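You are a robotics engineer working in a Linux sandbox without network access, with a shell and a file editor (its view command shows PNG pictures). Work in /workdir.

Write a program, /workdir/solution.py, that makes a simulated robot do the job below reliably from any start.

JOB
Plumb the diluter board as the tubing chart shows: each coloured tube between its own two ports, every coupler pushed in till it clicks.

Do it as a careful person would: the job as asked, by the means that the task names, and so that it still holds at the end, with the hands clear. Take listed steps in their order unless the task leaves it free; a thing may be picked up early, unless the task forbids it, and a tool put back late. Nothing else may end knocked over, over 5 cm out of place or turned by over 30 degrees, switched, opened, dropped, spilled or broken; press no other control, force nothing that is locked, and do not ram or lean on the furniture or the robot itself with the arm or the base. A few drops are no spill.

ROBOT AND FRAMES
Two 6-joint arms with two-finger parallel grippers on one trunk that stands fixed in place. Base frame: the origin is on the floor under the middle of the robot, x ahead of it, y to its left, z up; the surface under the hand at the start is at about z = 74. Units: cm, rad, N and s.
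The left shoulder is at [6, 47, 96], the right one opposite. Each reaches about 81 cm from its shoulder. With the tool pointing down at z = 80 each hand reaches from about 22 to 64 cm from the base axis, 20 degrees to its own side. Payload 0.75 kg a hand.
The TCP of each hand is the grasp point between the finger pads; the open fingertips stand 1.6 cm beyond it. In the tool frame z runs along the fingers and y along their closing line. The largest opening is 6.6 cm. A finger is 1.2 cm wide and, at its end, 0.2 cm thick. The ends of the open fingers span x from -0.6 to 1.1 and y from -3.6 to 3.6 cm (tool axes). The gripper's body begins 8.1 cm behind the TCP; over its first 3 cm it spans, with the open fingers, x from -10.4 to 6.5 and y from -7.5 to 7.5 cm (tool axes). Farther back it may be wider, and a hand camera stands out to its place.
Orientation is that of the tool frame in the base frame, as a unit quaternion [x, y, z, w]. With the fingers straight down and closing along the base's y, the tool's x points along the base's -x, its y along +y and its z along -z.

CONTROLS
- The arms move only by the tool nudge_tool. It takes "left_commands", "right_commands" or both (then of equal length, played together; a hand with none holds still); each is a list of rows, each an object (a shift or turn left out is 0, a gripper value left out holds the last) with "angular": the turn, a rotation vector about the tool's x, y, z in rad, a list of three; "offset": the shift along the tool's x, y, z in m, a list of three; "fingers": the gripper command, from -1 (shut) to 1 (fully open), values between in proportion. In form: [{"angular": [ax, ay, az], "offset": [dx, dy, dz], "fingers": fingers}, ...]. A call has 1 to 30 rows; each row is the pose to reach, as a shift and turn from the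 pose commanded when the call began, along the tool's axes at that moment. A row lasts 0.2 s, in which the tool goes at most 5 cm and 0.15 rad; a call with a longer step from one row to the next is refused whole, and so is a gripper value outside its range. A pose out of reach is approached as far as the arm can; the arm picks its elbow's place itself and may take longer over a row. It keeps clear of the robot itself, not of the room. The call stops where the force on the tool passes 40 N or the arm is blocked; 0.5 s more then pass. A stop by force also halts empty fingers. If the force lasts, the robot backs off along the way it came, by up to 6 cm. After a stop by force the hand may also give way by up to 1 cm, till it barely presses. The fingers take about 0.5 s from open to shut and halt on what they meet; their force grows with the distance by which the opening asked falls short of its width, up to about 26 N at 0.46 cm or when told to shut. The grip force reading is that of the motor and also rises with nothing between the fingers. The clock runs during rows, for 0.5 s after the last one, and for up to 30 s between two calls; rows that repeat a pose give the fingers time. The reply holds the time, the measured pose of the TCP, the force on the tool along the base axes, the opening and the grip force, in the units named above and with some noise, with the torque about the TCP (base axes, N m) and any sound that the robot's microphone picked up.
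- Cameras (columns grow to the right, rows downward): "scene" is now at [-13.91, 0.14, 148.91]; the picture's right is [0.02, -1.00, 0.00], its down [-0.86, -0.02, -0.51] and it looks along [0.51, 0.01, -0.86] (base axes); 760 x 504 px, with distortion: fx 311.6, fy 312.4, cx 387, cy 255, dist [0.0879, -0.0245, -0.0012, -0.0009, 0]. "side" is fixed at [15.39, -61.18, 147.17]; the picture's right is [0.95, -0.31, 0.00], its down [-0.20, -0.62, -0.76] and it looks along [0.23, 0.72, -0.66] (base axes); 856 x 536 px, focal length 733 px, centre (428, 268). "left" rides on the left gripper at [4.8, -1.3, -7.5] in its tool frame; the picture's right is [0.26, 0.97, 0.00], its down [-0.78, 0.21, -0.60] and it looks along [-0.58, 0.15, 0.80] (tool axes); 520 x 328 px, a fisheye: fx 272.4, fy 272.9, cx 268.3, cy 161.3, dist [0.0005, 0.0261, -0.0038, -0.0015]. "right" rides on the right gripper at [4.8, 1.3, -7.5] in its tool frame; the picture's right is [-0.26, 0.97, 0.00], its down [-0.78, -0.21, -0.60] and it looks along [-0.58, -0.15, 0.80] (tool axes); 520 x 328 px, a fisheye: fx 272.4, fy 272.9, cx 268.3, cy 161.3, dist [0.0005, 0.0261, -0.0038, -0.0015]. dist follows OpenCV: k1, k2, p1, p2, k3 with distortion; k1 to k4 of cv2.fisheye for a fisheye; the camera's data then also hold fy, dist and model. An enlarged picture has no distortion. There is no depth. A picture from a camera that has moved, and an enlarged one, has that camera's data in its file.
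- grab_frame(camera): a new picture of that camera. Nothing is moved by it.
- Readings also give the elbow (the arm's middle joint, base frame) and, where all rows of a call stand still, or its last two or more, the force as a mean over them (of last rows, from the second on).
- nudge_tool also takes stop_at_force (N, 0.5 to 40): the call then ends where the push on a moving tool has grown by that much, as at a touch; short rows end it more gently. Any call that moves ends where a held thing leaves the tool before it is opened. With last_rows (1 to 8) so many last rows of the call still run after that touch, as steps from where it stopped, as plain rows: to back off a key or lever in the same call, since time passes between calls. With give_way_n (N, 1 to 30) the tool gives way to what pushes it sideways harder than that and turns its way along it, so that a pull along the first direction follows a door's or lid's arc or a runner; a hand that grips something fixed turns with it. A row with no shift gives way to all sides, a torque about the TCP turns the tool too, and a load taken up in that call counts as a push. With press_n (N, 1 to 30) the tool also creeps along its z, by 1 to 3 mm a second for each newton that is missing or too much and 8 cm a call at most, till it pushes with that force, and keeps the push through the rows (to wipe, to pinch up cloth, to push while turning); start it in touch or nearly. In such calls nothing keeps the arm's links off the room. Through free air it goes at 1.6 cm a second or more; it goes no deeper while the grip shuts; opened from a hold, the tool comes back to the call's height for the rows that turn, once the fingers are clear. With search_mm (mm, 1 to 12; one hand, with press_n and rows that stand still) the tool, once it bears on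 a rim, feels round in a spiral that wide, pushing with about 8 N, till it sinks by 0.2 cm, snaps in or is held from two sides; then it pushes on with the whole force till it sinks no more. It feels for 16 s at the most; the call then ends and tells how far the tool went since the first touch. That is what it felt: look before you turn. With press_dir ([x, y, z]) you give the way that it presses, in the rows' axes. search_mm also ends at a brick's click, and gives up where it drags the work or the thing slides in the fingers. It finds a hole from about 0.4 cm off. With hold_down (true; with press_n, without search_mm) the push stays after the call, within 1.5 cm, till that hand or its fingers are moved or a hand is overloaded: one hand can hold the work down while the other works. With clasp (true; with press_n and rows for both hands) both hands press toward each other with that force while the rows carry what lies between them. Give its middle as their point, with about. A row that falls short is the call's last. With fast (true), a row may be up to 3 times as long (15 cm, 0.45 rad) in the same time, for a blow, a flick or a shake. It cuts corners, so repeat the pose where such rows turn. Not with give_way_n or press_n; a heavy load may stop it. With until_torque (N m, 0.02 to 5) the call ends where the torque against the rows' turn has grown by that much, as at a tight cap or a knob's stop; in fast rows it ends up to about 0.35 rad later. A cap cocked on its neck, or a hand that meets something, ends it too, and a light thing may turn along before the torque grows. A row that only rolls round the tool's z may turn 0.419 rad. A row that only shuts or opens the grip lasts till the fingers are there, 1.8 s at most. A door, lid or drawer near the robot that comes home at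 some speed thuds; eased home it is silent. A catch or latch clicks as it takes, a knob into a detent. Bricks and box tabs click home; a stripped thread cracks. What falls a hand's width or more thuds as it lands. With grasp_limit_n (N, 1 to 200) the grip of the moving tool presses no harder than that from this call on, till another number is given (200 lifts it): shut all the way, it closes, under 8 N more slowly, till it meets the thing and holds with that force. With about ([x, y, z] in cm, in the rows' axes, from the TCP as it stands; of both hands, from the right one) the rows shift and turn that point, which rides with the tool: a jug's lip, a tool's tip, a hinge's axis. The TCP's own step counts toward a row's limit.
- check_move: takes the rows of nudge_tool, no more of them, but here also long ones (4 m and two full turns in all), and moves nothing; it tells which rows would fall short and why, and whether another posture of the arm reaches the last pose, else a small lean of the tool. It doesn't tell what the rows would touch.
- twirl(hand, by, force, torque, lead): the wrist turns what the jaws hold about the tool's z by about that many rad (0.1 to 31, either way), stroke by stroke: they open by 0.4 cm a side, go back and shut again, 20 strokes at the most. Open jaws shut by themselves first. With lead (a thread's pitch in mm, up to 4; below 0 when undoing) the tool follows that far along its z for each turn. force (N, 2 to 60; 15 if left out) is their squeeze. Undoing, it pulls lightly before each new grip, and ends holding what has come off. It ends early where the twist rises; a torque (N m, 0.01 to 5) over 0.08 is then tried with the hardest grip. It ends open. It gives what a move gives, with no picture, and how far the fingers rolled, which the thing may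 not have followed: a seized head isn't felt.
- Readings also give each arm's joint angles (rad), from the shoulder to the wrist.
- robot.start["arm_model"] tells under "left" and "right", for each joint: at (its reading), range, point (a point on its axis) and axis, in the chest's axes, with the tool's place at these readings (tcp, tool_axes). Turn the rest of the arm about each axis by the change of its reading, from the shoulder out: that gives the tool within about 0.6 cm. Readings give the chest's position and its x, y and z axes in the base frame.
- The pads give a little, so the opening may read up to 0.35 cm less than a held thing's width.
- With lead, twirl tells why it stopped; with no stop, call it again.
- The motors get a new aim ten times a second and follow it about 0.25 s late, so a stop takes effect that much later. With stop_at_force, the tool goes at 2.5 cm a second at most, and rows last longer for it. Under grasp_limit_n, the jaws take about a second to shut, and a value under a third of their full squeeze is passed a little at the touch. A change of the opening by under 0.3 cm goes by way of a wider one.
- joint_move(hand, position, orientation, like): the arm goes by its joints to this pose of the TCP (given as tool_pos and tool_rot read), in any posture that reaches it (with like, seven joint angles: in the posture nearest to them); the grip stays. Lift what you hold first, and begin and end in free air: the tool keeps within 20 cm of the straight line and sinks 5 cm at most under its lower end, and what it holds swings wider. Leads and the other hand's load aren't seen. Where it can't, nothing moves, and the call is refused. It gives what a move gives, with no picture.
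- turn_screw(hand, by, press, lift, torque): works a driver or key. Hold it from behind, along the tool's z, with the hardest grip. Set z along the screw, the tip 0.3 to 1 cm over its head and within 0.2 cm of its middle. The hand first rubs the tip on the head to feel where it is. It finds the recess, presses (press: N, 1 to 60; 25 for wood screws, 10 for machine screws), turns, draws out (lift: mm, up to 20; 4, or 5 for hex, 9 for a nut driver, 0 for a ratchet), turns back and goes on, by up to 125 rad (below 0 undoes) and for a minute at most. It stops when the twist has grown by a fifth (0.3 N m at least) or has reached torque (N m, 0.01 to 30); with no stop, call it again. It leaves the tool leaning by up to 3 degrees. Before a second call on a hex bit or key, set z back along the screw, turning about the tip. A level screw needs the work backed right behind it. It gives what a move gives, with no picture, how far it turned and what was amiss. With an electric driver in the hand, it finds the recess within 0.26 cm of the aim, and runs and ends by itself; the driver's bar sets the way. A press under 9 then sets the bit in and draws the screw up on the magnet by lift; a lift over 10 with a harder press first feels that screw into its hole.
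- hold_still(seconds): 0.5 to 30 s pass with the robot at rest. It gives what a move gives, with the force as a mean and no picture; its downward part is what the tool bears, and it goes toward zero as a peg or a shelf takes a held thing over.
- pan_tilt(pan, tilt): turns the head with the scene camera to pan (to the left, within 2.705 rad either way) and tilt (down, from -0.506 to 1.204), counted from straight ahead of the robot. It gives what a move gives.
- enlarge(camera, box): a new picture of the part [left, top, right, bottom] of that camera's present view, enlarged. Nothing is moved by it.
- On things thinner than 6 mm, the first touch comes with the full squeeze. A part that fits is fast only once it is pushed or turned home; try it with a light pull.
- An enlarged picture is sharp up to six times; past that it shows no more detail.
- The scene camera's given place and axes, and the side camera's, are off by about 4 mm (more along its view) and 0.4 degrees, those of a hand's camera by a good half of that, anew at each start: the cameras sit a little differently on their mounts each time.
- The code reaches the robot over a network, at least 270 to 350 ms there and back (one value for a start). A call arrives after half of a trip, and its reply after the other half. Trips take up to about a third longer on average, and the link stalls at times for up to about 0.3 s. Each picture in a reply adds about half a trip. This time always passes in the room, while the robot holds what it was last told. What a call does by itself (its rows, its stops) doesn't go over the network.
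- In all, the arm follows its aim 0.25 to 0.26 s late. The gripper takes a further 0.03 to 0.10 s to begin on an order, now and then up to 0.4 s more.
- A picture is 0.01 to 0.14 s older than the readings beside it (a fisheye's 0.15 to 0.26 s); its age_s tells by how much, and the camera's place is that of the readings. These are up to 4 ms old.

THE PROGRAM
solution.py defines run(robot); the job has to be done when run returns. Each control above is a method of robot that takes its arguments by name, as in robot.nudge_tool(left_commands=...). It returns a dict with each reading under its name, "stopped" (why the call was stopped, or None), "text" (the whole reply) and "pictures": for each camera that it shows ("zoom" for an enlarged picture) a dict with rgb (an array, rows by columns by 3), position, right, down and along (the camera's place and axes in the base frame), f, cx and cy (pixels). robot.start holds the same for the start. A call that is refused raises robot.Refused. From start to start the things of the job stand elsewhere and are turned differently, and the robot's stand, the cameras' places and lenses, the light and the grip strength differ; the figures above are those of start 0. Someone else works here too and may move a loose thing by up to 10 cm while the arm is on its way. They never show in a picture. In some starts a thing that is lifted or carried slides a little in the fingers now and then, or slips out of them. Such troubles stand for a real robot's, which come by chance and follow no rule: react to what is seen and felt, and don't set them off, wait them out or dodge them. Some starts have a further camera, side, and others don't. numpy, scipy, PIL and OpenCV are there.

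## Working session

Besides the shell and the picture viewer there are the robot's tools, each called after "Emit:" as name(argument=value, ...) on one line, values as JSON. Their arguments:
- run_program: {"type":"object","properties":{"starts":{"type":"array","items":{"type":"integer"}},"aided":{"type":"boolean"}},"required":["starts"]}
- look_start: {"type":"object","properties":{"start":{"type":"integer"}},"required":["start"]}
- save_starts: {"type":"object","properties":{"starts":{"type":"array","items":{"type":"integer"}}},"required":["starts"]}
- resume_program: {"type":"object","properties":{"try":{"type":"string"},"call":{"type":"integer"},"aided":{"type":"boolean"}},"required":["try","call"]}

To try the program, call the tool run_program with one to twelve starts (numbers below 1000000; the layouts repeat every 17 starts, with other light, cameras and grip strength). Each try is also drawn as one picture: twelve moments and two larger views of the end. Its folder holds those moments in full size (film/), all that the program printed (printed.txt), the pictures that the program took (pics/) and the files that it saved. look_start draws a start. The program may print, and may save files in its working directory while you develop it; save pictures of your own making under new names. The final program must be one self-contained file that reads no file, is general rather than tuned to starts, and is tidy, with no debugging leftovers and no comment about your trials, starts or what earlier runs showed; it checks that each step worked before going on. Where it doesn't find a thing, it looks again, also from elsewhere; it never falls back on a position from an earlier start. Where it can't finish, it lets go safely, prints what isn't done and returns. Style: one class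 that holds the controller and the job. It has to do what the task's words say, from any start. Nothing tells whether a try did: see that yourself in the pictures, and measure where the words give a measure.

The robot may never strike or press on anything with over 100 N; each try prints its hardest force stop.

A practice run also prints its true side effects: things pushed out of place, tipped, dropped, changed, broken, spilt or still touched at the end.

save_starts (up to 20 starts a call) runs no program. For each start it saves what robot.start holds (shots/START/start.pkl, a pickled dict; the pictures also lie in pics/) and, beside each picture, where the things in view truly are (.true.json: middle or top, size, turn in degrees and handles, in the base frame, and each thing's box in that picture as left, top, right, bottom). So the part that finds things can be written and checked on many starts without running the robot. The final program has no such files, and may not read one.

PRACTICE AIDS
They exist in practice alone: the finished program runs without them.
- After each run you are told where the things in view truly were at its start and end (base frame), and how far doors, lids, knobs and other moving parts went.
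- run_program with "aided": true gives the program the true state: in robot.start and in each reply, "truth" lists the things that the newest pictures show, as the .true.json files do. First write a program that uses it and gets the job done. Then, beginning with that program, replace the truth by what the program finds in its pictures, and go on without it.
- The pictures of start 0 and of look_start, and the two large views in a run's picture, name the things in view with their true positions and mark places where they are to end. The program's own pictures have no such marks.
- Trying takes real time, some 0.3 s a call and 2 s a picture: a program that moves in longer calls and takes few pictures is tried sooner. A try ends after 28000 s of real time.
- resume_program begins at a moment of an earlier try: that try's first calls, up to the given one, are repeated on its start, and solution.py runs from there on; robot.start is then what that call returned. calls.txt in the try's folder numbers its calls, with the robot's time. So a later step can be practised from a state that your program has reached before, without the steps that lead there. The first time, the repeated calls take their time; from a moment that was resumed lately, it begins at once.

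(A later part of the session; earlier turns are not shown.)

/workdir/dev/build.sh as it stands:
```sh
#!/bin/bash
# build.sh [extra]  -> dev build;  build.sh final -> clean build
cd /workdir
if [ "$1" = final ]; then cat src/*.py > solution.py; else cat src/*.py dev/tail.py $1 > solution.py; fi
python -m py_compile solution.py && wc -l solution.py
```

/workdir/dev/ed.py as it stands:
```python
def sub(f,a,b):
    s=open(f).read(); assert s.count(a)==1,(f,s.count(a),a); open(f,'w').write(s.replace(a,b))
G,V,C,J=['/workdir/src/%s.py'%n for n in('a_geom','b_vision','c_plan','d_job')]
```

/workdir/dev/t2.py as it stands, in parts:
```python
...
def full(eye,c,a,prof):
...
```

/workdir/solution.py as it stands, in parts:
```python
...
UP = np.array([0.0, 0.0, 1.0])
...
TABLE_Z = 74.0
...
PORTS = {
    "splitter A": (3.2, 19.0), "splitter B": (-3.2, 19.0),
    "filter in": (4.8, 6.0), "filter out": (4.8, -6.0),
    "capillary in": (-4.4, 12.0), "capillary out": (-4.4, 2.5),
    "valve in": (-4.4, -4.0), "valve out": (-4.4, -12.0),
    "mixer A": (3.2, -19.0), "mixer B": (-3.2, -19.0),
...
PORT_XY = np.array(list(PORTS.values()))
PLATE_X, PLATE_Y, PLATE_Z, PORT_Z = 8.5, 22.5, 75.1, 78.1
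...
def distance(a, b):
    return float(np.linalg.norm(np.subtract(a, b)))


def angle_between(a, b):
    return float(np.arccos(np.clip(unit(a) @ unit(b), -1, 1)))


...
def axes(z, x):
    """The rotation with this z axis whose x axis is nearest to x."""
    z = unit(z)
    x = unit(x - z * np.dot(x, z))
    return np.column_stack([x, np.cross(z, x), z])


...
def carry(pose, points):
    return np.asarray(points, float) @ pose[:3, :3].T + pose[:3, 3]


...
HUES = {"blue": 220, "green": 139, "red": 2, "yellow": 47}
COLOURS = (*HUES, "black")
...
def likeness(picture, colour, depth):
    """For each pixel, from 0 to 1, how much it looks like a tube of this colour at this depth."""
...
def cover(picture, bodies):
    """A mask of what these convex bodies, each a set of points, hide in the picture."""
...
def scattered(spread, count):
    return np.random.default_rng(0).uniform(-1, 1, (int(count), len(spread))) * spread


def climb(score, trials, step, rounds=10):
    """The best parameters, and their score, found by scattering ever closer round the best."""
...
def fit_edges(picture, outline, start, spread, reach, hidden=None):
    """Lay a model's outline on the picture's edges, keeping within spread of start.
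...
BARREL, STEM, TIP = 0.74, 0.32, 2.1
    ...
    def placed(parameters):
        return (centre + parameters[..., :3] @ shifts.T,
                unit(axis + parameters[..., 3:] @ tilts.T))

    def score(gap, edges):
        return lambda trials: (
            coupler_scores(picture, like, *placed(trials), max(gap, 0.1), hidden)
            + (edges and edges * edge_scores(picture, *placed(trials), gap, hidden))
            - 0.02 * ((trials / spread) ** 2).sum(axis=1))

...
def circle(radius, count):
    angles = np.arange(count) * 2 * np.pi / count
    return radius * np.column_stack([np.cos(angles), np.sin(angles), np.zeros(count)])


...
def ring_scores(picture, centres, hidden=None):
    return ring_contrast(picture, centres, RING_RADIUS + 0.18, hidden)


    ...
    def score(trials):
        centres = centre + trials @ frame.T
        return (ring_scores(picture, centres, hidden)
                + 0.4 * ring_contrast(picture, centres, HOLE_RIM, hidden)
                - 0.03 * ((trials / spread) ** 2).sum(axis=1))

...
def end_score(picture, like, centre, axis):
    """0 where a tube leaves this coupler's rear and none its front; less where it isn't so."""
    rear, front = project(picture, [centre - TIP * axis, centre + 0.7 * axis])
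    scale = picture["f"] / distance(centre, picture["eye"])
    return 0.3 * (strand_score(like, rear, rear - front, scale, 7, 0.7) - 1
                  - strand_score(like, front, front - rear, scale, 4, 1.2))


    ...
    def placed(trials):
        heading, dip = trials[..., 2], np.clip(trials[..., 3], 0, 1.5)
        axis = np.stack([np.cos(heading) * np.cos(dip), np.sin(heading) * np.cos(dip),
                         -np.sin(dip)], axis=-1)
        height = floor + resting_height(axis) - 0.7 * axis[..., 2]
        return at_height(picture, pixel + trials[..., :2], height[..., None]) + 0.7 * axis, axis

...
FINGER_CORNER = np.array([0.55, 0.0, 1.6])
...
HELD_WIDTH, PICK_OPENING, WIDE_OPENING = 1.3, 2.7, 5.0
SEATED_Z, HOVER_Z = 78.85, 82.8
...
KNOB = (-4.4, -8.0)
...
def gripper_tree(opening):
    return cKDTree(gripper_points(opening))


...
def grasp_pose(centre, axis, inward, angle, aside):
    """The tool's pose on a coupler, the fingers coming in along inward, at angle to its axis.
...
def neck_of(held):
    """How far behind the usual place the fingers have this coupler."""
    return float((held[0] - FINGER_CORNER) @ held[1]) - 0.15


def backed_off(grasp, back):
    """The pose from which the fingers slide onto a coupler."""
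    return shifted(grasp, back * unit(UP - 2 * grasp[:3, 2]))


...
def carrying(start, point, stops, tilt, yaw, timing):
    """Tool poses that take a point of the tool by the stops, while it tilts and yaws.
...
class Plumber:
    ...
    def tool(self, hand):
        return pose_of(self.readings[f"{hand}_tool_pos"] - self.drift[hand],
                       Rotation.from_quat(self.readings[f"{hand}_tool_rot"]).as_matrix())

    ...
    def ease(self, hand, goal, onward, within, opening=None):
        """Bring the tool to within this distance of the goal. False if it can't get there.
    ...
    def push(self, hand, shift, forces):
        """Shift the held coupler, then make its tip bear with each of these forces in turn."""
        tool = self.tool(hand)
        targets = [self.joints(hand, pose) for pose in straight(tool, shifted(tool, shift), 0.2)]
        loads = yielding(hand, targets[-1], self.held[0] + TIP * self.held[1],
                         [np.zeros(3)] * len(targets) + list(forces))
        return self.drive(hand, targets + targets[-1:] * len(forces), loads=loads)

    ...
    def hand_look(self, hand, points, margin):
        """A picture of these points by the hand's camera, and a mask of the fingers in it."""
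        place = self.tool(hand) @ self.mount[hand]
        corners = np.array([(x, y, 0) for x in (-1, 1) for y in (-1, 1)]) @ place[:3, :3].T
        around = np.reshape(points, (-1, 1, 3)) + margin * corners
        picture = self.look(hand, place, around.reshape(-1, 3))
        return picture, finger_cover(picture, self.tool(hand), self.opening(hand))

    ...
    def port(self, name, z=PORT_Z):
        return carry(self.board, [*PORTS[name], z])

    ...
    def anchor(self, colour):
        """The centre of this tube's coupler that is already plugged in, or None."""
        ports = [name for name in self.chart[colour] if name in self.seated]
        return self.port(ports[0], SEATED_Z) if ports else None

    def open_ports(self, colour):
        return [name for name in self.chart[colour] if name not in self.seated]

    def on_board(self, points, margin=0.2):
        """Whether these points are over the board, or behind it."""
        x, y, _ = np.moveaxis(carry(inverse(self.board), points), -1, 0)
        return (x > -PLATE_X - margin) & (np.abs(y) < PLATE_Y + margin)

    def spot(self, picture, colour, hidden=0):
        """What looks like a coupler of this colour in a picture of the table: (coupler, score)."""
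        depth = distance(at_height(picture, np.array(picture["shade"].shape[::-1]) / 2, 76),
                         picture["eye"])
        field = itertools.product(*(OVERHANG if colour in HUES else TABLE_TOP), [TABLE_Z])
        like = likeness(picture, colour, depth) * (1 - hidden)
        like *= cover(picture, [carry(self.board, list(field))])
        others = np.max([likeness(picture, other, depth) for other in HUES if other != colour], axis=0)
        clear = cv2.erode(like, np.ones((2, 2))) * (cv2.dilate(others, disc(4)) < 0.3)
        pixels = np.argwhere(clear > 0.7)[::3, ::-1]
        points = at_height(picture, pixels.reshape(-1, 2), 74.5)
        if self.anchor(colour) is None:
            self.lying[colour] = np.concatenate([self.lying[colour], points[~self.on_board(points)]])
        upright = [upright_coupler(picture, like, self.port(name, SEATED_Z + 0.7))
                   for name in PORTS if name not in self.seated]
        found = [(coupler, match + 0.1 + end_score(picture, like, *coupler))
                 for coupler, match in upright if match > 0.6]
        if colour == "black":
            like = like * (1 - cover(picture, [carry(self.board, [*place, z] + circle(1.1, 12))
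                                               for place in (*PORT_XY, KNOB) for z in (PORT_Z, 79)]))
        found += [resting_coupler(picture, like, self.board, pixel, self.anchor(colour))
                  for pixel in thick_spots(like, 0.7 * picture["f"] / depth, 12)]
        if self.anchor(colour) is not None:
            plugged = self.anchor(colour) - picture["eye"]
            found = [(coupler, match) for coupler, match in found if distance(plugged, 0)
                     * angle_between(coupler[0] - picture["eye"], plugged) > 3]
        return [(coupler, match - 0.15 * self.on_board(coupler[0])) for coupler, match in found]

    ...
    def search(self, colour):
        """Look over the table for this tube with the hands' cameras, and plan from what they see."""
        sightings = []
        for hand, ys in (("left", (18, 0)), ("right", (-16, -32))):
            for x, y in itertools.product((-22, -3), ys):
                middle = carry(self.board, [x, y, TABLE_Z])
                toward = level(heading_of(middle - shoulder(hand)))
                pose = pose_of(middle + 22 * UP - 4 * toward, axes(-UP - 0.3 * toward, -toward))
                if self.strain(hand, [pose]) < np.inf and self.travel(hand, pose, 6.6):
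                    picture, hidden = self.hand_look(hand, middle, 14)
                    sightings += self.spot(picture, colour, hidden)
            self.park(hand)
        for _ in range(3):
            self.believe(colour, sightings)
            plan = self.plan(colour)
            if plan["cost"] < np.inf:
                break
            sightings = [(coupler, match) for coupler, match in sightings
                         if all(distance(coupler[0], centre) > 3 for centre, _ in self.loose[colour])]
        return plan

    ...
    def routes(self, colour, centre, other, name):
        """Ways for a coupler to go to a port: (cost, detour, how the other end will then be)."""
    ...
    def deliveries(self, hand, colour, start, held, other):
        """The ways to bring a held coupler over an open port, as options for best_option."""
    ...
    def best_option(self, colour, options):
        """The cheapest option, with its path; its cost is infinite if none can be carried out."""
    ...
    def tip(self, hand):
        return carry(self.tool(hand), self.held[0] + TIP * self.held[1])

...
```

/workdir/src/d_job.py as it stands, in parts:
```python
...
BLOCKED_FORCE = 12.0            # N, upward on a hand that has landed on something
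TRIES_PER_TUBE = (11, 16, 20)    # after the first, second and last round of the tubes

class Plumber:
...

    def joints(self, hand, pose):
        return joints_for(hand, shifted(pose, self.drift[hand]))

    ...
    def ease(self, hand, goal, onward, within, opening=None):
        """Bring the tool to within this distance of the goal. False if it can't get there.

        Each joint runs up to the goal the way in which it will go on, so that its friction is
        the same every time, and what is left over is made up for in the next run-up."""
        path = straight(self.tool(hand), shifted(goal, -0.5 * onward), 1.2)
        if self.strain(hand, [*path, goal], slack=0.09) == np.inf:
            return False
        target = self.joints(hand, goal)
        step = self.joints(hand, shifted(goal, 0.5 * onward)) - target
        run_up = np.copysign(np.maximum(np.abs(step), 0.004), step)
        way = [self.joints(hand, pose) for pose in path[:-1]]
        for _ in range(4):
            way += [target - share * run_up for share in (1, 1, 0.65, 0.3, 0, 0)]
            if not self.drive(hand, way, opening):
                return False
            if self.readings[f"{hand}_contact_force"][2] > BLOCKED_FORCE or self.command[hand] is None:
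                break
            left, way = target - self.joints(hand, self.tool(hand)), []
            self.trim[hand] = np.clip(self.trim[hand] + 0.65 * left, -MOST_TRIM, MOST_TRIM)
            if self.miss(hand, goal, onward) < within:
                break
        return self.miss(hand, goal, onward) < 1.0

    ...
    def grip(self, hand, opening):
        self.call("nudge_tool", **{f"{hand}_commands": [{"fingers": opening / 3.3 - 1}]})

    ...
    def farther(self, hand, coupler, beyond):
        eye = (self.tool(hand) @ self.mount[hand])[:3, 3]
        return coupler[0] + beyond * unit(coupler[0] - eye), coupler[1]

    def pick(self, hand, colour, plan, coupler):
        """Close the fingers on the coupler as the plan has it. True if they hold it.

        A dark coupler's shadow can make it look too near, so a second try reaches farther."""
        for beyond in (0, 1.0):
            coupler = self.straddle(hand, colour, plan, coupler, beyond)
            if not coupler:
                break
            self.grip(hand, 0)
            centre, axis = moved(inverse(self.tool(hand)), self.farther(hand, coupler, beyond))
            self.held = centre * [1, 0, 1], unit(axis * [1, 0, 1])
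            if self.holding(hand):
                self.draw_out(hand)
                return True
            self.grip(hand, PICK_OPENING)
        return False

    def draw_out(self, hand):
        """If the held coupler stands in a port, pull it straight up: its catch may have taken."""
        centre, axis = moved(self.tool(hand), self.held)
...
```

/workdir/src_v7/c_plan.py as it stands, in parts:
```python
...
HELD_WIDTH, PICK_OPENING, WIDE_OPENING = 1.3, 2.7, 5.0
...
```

```bash
cd /workdir && cp -r src src_v8 && cat > /tmp/e1.py <<'EOF'
exec(open('/workdir/dev/ed.py').read())
sub(J,'''    def joints(self, hand, pose):
''','''    def blocked(self, hand):
        return self.readings[f"{hand}_contact_force"][2] > BLOCKED_FORCE

    def joints(self, hand, pose):
''')
sub(J,'''            if self.readings[f"{hand}_contact_force"][2] > BLOCKED_FORCE or self.command[hand] is None:
''','''            if self.blocked(hand) or self.command[hand] is None:
''')
sub(J,'''        A dark coupler's shadow can make it look too near, so a second try reaches farther."""
''','''        A dark coupler's shadow can make it look too near, so a second try reaches farther,
        unless the fingers have already landed on something."""
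''')
sub(J,'''                break
            self.grip(hand, 0)
''','''                break
            landed = self.blocked(hand)
            self.grip(hand, 0)
''')
sub(J,'''            self.grip(hand, PICK_OPENING)
        return False
''','''            self.grip(hand, PICK_OPENING)
            if landed:
                break
        return False
''')
sub(J,'TRIES_PER_TUBE = (11, 16, 20)    # after','TRIES_PER_TUBE = (11, 16, 20)   # after')
EOF
python /tmp/e1.py && cat src/*.py > /tmp/before.py && awk 'length>100{print FILENAME": "FNR": "$0}' src/*.py
```

```text
src/b_vision.py: 206:         fine, on_edge = fit_edges(picture, outline, start, slack, 0.06 * picture["f"] / depth, hidden)
src/b_vision.py: 214:             seeds += [[climb(score(0.25, 0), [*rough[:4], tilt] + scattered(step * [4, 4, 4, 3, 0], 900),
src/b_vision.py: 325:     return np.stack([x * (0.55 + 0.27 * back), sign * (opening / 2 + thickness), 1.6 - back], axis=-1)
src/b_vision.py: 367:     field = field * (1 - cover(picture, [carry(board, [(x, y, z) for x in (-60, 9) for y in (-40, 40)
src/b_vision.py: 456:     return max(((placed(fit), match + end_score(picture, like, *placed(fit))) for fit, match in fits),
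src/c_plan.py: 66:     (start, leave), (end, arrive) = [(centre - TIP * axis, -axis) for centre, axis in (first, second)]
src/c_plan.py: 82:     lowest = max(np.cos(angle), 0) * 2 * FINGER_CORNER[0] + 1.2 * abs(rotation[2, 1]) * (1 - standing)
src/d_job.py: 235:         for height, ahead, swing in ((7, 1.5, 0), (9, -1, 0.4), (9, 3, -0.4), (13, 0, 0), (11, -2, -0.8)):
src/d_job.py: 245:             guess, _ = climb(lambda trials: sum(ring_scores(picture, ring + trials) for ring in rings),
src/d_job.py: 273:         others = np.max([likeness(picture, other, depth) for other in HUES if other != colour], axis=0)
src/d_job.py: 278:             self.lying[colour] = np.concatenate([self.lying[colour], points[~self.on_board(points)]])
src/d_job.py: 285:                                                for place in (*PORT_XY, KNOB) for z in (PORT_Z, 79)]))
src/d_job.py: 325:         """Look over the table for this tube with the hands' cameras, and plan from what they see."""
src/d_job.py: 342:                          if all(distance(coupler[0], centre) > 3 for centre, _ in self.loose[colour])]
src/d_job.py: 400:         near = min(gripper_tree(width).query(others)[0].min() for width in (HELD_WIDTH, PICK_OPENING))
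src/d_job.py: 460:             radius = max(9.0, (distance(centre[:2], anchor[:2]) + distance(hover[:2], anchor[:2])) / 2)
src/d_job.py: 481:             routes = sorted(self.routes(colour, centre, other, name), key=lambda route: route[0])[:3]
src/d_job.py: 535:             path = rise + carrying(rise[-1], held[0], [stop + extra * UP for stop in option["stops"]],
src/d_job.py: 599:             picture, hidden = self.hand_look(hand, coupler[0] - 0.3 * coupler[1], 2.9 + reach + more)
src/d_job.py: 637:             grasp = grasp_pose(centre - neck_of(held) * axis, aim, axes(aim, plan["start"][:3, 2])[:, 0],
src/d_job.py: 653:             if not self.ease(hand, backed_off(grasp, back), onward, 0.12 + 0.15 * back, PICK_OPENING):
src/d_job.py: 688:         if axis[2] < -0.9 and min(distance(centre, self.port(name, SEATED_Z)) for name in PORTS) < 2.5:
src/d_job.py: 726:         """Bring the stem just over the port's hole and square to it: (port, its normal), or None."""
src/d_job.py: 768:             self.push(hand, -normal * ((self.tip(hand) - port) @ normal + 0.5) - veer, [-2 * normal] * 2)
src/d_job.py: 771:             veer += np.clip(0.4 * np.cross(normal, np.cross(self.tip(hand) - port, normal)), -0.15, 0.15)
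src/d_job.py: 786:         plan = self.best_option(colour, self.deliveries(hand, colour, self.tool(hand), self.held, other))
src/d_job.py: 830:             left = [colour for colour in COLOURS if self.open_ports(colour) and tries[colour] < limit]
src/d_job.py: 863:         print("Not plugged in: " + ", ".join(missing) if missing else "All ten couplers clicked home.")
```

```bash
cd /workdir && cat > /tmp/e2.py <<'EOF'
exec(open('/workdir/dev/ed.py').read())
sub(V,'''        fine, on_edge = fit_edges(picture, outline, start, slack, 0.06 * picture["f"] / depth, hidden)
''','''        fine, on_edge = fit_edges(picture, outline, start, slack,
                                  0.06 * picture["f"] / depth, hidden)
''')
sub(V,'''            seeds += [[climb(score(0.25, 0), [*rough[:4], tilt] + scattered(step * [4, 4, 4, 3, 0], 900),
                             step * [1, 1, 1, 1, 0], 3)[0]] for tilt in (-1.4, -0.55, 0, 0.55, 1.4)]
''','''            seeds += [[climb(score(0.25, 0),
                             [*rough[:4], tilt] + scattered(step * [4, 4, 4, 3, 0], 900),
                             step * [1, 1, 1, 1, 0], 3)[0]] for tilt in (-1.4, -0.55, 0, 0.55, 1.4)]
''')
sub(V,'''    return np.stack([x * (0.55 + 0.27 * back), sign * (opening / 2 + thickness), 1.6 - back], axis=-1)
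''','''    return np.stack([x * (0.55 + 0.27 * back), sign * (opening / 2 + thickness), 1.6 - back],
                    axis=-1)
''')
sub(V,'''    field = field * (1 - cover(picture, [carry(board, [(x, y, z) for x in (-60, 9) for y in (-40, 40)
                                                       for z in (TABLE_Z, 75.5)])]))
''','''    table = [(x, y, z) for x in (-60, 9) for y in (-40, 40) for z in (TABLE_Z, 75.5)]
    field = field * (1 - cover(picture, [carry(board, table)]))
''')
sub(V,'''    return max(((placed(fit), match + end_score(picture, like, *placed(fit))) for fit, match in fits),
               key=lambda fit: fit[1])
''','''    return max(((placed(fit), match + end_score(picture, like, *placed(fit)))
                for fit, match in fits), key=lambda fit: fit[1])
''')
sub(C,'''    (start, leave), (end, arrive) = [(centre - TIP * axis, -axis) for centre, axis in (first, second)]
''','''    (start, leave), (end, arrive) = [(centre - TIP * axis, -axis)
                                     for centre, axis in (first, second)]
''')
sub(C,'''    lowest = max(np.cos(angle), 0) * 2 * FINGER_CORNER[0] + 1.2 * abs(rotation[2, 1]) * (1 - standing)
''','''    lowest = (max(np.cos(angle), 0) * 2 * FINGER_CORNER[0]
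              + 1.2 * abs(rotation[2, 1]) * (1 - standing))
''')
sub(J,'''        for height, ahead, swing in ((7, 1.5, 0), (9, -1, 0.4), (9, 3, -0.4), (13, 0, 0), (11, -2, -0.8)):
''','''        for height, ahead, swing in ((7, 1.5, 0), (9, -1, 0.4), (9, 3, -0.4),
                                     (13, 0, 0), (11, -2, -0.8)):
''')
sub(J,'''            guess, _ = climb(lambda trials: sum(ring_scores(picture, ring + trials) for ring in rings),
                             scattered([4, 4, 3], 20000), np.full(3, 0.15))
''','''            guess, _ = climb(
                lambda trials: sum(ring_scores(picture, ring + trials) for ring in rings),
                scattered([4, 4, 3], 20000), np.full(3, 0.15))
''')
sub(J,'''        others = np.max([likeness(picture, other, depth) for other in HUES if other != colour], axis=0)
''','''        others = np.max([likeness(picture, other, depth) for other in HUES if other != colour],
                        axis=0)
''')
sub(J,'''            self.lying[colour] = np.concatenate([self.lying[colour], points[~self.on_board(points)]])
''','''            self.lying[colour] = np.concatenate([self.lying[colour],
                                                 points[~self.on_board(points)]])
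''')
sub(J,'''            like = like * (1 - cover(picture, [carry(self.board, [*place, z] + circle(1.1, 12))
                                               for place in (*PORT_XY, KNOB) for z in (PORT_Z, 79)]))
''','''            dark_parts = [carry(self.board, [*place, z] + circle(1.1, 12))
                          for place in (*PORT_XY, KNOB) for z in (PORT_Z, 79)]
            like = like * (1 - cover(picture, dark_parts))
''')
sub(J,'''"""Look over the table for this tube with the hands' cameras, and plan from what they see."""''','''"""Look over the table for this tube with the hands' cameras, and plan from that."""''')
sub(J,'''            sightings = [(coupler, match) for coupler, match in sightings
                         if all(distance(coupler[0], centre) > 3 for centre, _ in self.loose[colour])]
''','''            sightings = [(coupler, match) for coupler, match in sightings if all(
                distance(coupler[0], centre) > 3 for centre, _ in self.loose[colour])]
''')
sub(J,'''        near = min(gripper_tree(width).query(others)[0].min() for width in (HELD_WIDTH, PICK_OPENING))
''','''        near = min(gripper_tree(width).query(others)[0].min()
                   for width in (HELD_WIDTH, PICK_OPENING))
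''')
sub(J,'''            radius = max(9.0, (distance(centre[:2], anchor[:2]) + distance(hover[:2], anchor[:2])) / 2)
''','''            radius = max(9.0, (distance(centre[:2], anchor[:2])
                               + distance(hover[:2], anchor[:2])) / 2)
''')
sub(J,'''            routes = sorted(self.routes(colour, centre, other, name), key=lambda route: route[0])[:3]
''','''            routes = sorted(self.routes(colour, centre, other, name),
                            key=lambda route: route[0])[:3]
''')
sub(J,'''            path = rise + carrying(rise[-1], held[0], [stop + extra * UP for stop in option["stops"]],
''','''            path = rise + carrying(rise[-1], held[0],
                                   [stop + extra * UP for stop in option["stops"]],
''')
sub(J,'''            picture, hidden = self.hand_look(hand, coupler[0] - 0.3 * coupler[1], 2.9 + reach + more)
''','''            picture, hidden = self.hand_look(hand, coupler[0] - 0.3 * coupler[1],
                                             2.9 + reach + more)
''')
sub(J,'''            grasp = grasp_pose(centre - neck_of(held) * axis, aim, axes(aim, plan["start"][:3, 2])[:, 0],
                               angle_between(held[1], UP), held[0][1])
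''','''            inward = axes(aim, plan["start"][:3, 2])[:, 0]
            grasp = grasp_pose(centre - neck_of(held) * axis, aim, inward,
                               angle_between(held[1], UP), held[0][1])
''')
sub(J,'''            if not self.ease(hand, backed_off(grasp, back), onward, 0.12 + 0.15 * back, PICK_OPENING):
''','''            if not self.ease(hand, backed_off(grasp, back), onward, 0.12 + 0.15 * back,
                             PICK_OPENING):
''')
sub(J,'''        if axis[2] < -0.9 and min(distance(centre, self.port(name, SEATED_Z)) for name in PORTS) < 2.5:
''','''        nearest = min(distance(centre, self.port(name, SEATED_Z)) for name in PORTS)
        if axis[2] < -0.9 and nearest < 2.5:
''')
sub(J,'''"""Bring the stem just over the port's hole and square to it: (port, its normal), or None."""''','''"""Bring the stem just over the hole and square to it: (port, its normal), or None."""''')
sub(J,'''            self.push(hand, -normal * ((self.tip(hand) - port) @ normal + 0.5) - veer, [-2 * normal] * 2)
''','''            above = (self.tip(hand) - port) @ normal
            self.push(hand, -normal * (above + 0.5) - veer, [-2 * normal] * 2)
''')
sub(J,'''            veer += np.clip(0.4 * np.cross(normal, np.cross(self.tip(hand) - port, normal)), -0.15, 0.15)
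''','''            astray = np.cross(normal, np.cross(self.tip(hand) - port, normal))
            veer += np.clip(0.4 * astray, -0.15, 0.15)
''')
sub(J,'''        plan = self.best_option(colour, self.deliveries(hand, colour, self.tool(hand), self.held, other))
''','''        options = self.deliveries(hand, colour, self.tool(hand), self.held, other)
        plan = self.best_option(colour, options)
''')
sub(J,'''            left = [colour for colour in COLOURS if self.open_ports(colour) and tries[colour] < limit]
''','''            left = [colour for colour in COLOURS
                    if self.open_ports(colour) and tries[colour] < limit]
''')
sub(J,'''        print("Not plugged in: " + ", ".join(missing) if missing else "All ten couplers clicked home.")
''','''        if missing:
            print("Not plugged in: " + ", ".join(missing))
        else:
            print("All ten couplers clicked home.")
''')
EOF
python /tmp/e2.py && awk 'length>100{print FILENAME": "FNR": "$0}' src/*.py; dev/build.sh final && python - <<'EOF'
import ast,difflib
a=ast.unparse(ast.parse(open('/tmp/before.py').read())).split('\n'); b=ast.unparse(ast.parse(open('/workdir/solution.py').read())).split('\n')
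for l in difflib.unified_diff(a,b,lineterm='',n=0): print(l[:220])
EOF
grep -n -E "open\(|pickle|truth|import os|start[0-9]|TODO|DEV" solution.py; md5sum solution.py
```

```text
1703 solution.py
--- 
+++ 
@@ -437 +437,2 @@
-    field = field * (1 - cover(picture, [carry(board, [(x, y, z) for x in (-60, 9) for y in (-40, 40) for z in (TABLE_Z, 75.5)])]))
+    table = [(x, y, z) for x in (-60, 9) for y in (-40, 40) for z in (TABLE_Z, 75.5)]
+    field = field * (1 - cover(picture, [carry(board, table)]))
@@ -900 +901,2 @@
-            like = like * (1 - cover(picture, [carry(self.board, [*place, z] + circle(1.1, 12)) for place in (*PORT_XY, KNOB) for z in (PORT_Z, 79)]))
+            dark_parts = [carry(self.board, [*place, z] + circle(1.1, 12)) for place in (*PORT_XY, KNOB) for z in (PORT_Z, 79)]
+            like = like * (1 - cover(picture, dark_parts))
@@ -937 +939 @@
-        """Look over the table for this tube with the hands' cameras, and plan from what they see."""
+        """Look over the table for this tube with the hands' cameras, and plan from that."""
@@ -1220 +1222,2 @@
-            grasp = grasp_pose(centre - neck_of(held) * axis, aim, axes(aim, plan['start'][:3, 2])[:, 0], angle_between(held[1], UP), held[0][1])
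+            inward = axes(aim, plan['start'][:3, 2])[:, 0]
+            grasp = grasp_pose(centre - neck_of(held) * axis, aim, inward, angle_between(held[1], UP), held[0][1])
@@ -1269 +1272,2 @@
-        if axis[2] < -0.9 and min((distance(centre, self.port(name, SEATED_Z)) for name in PORTS)) < 2.5:
+        nearest = min((distance(centre, self.port(name, SEATED_Z)) for name in PORTS))
+        if axis[2] < -0.9 and nearest < 2.5:
@@ -1305 +1309 @@
-        """Bring the stem just over the port's hole and square to it: (port, its normal), or None."""
+        """Bring the stem just over the hole and square to it: (port, its normal), or None."""
@@ -1344 +1348,2 @@
-            self.push(hand, -normal * ((self.tip(hand) - port) @ normal + 0.5) - veer, [-2 * normal] * 2)
+            above = (self.tip(hand) - port) @ normal
+            self.push(hand, -normal * (above + 0.5) - veer, [-2 * normal] * 2)
@@ -1347 +1352,2 @@
-            veer += np.clip(0.4 * np.cross(normal, np.cross(self.tip(hand) - port, normal)), -0.15, 0.15)
+            astray = np.cross(normal, np.cross(self.tip(hand) - port, normal))
+            veer += np.clip(0.4 * astray, -0.15, 0.15)
@@ -1362 +1368,2 @@
-        plan = self.best_option(colour, self.deliveries(hand, colour, self.tool(hand), self.held, other))
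+        options = self.deliveries(hand, colour, self.tool(hand), self.held, other)
+        plan = self.best_option(colour, options)
@@ -1436 +1443,4 @@
-        print('Not plugged in: ' + ', '.join(missing) if missing else 'All ten couplers clicked home.')
+        if missing:
+            print('Not plugged in: ' + ', '.join(missing))
+        else:
+            print('All ten couplers clicked home.')
c25bdd7517674a346e0388a20fd2a295  solution.py
```

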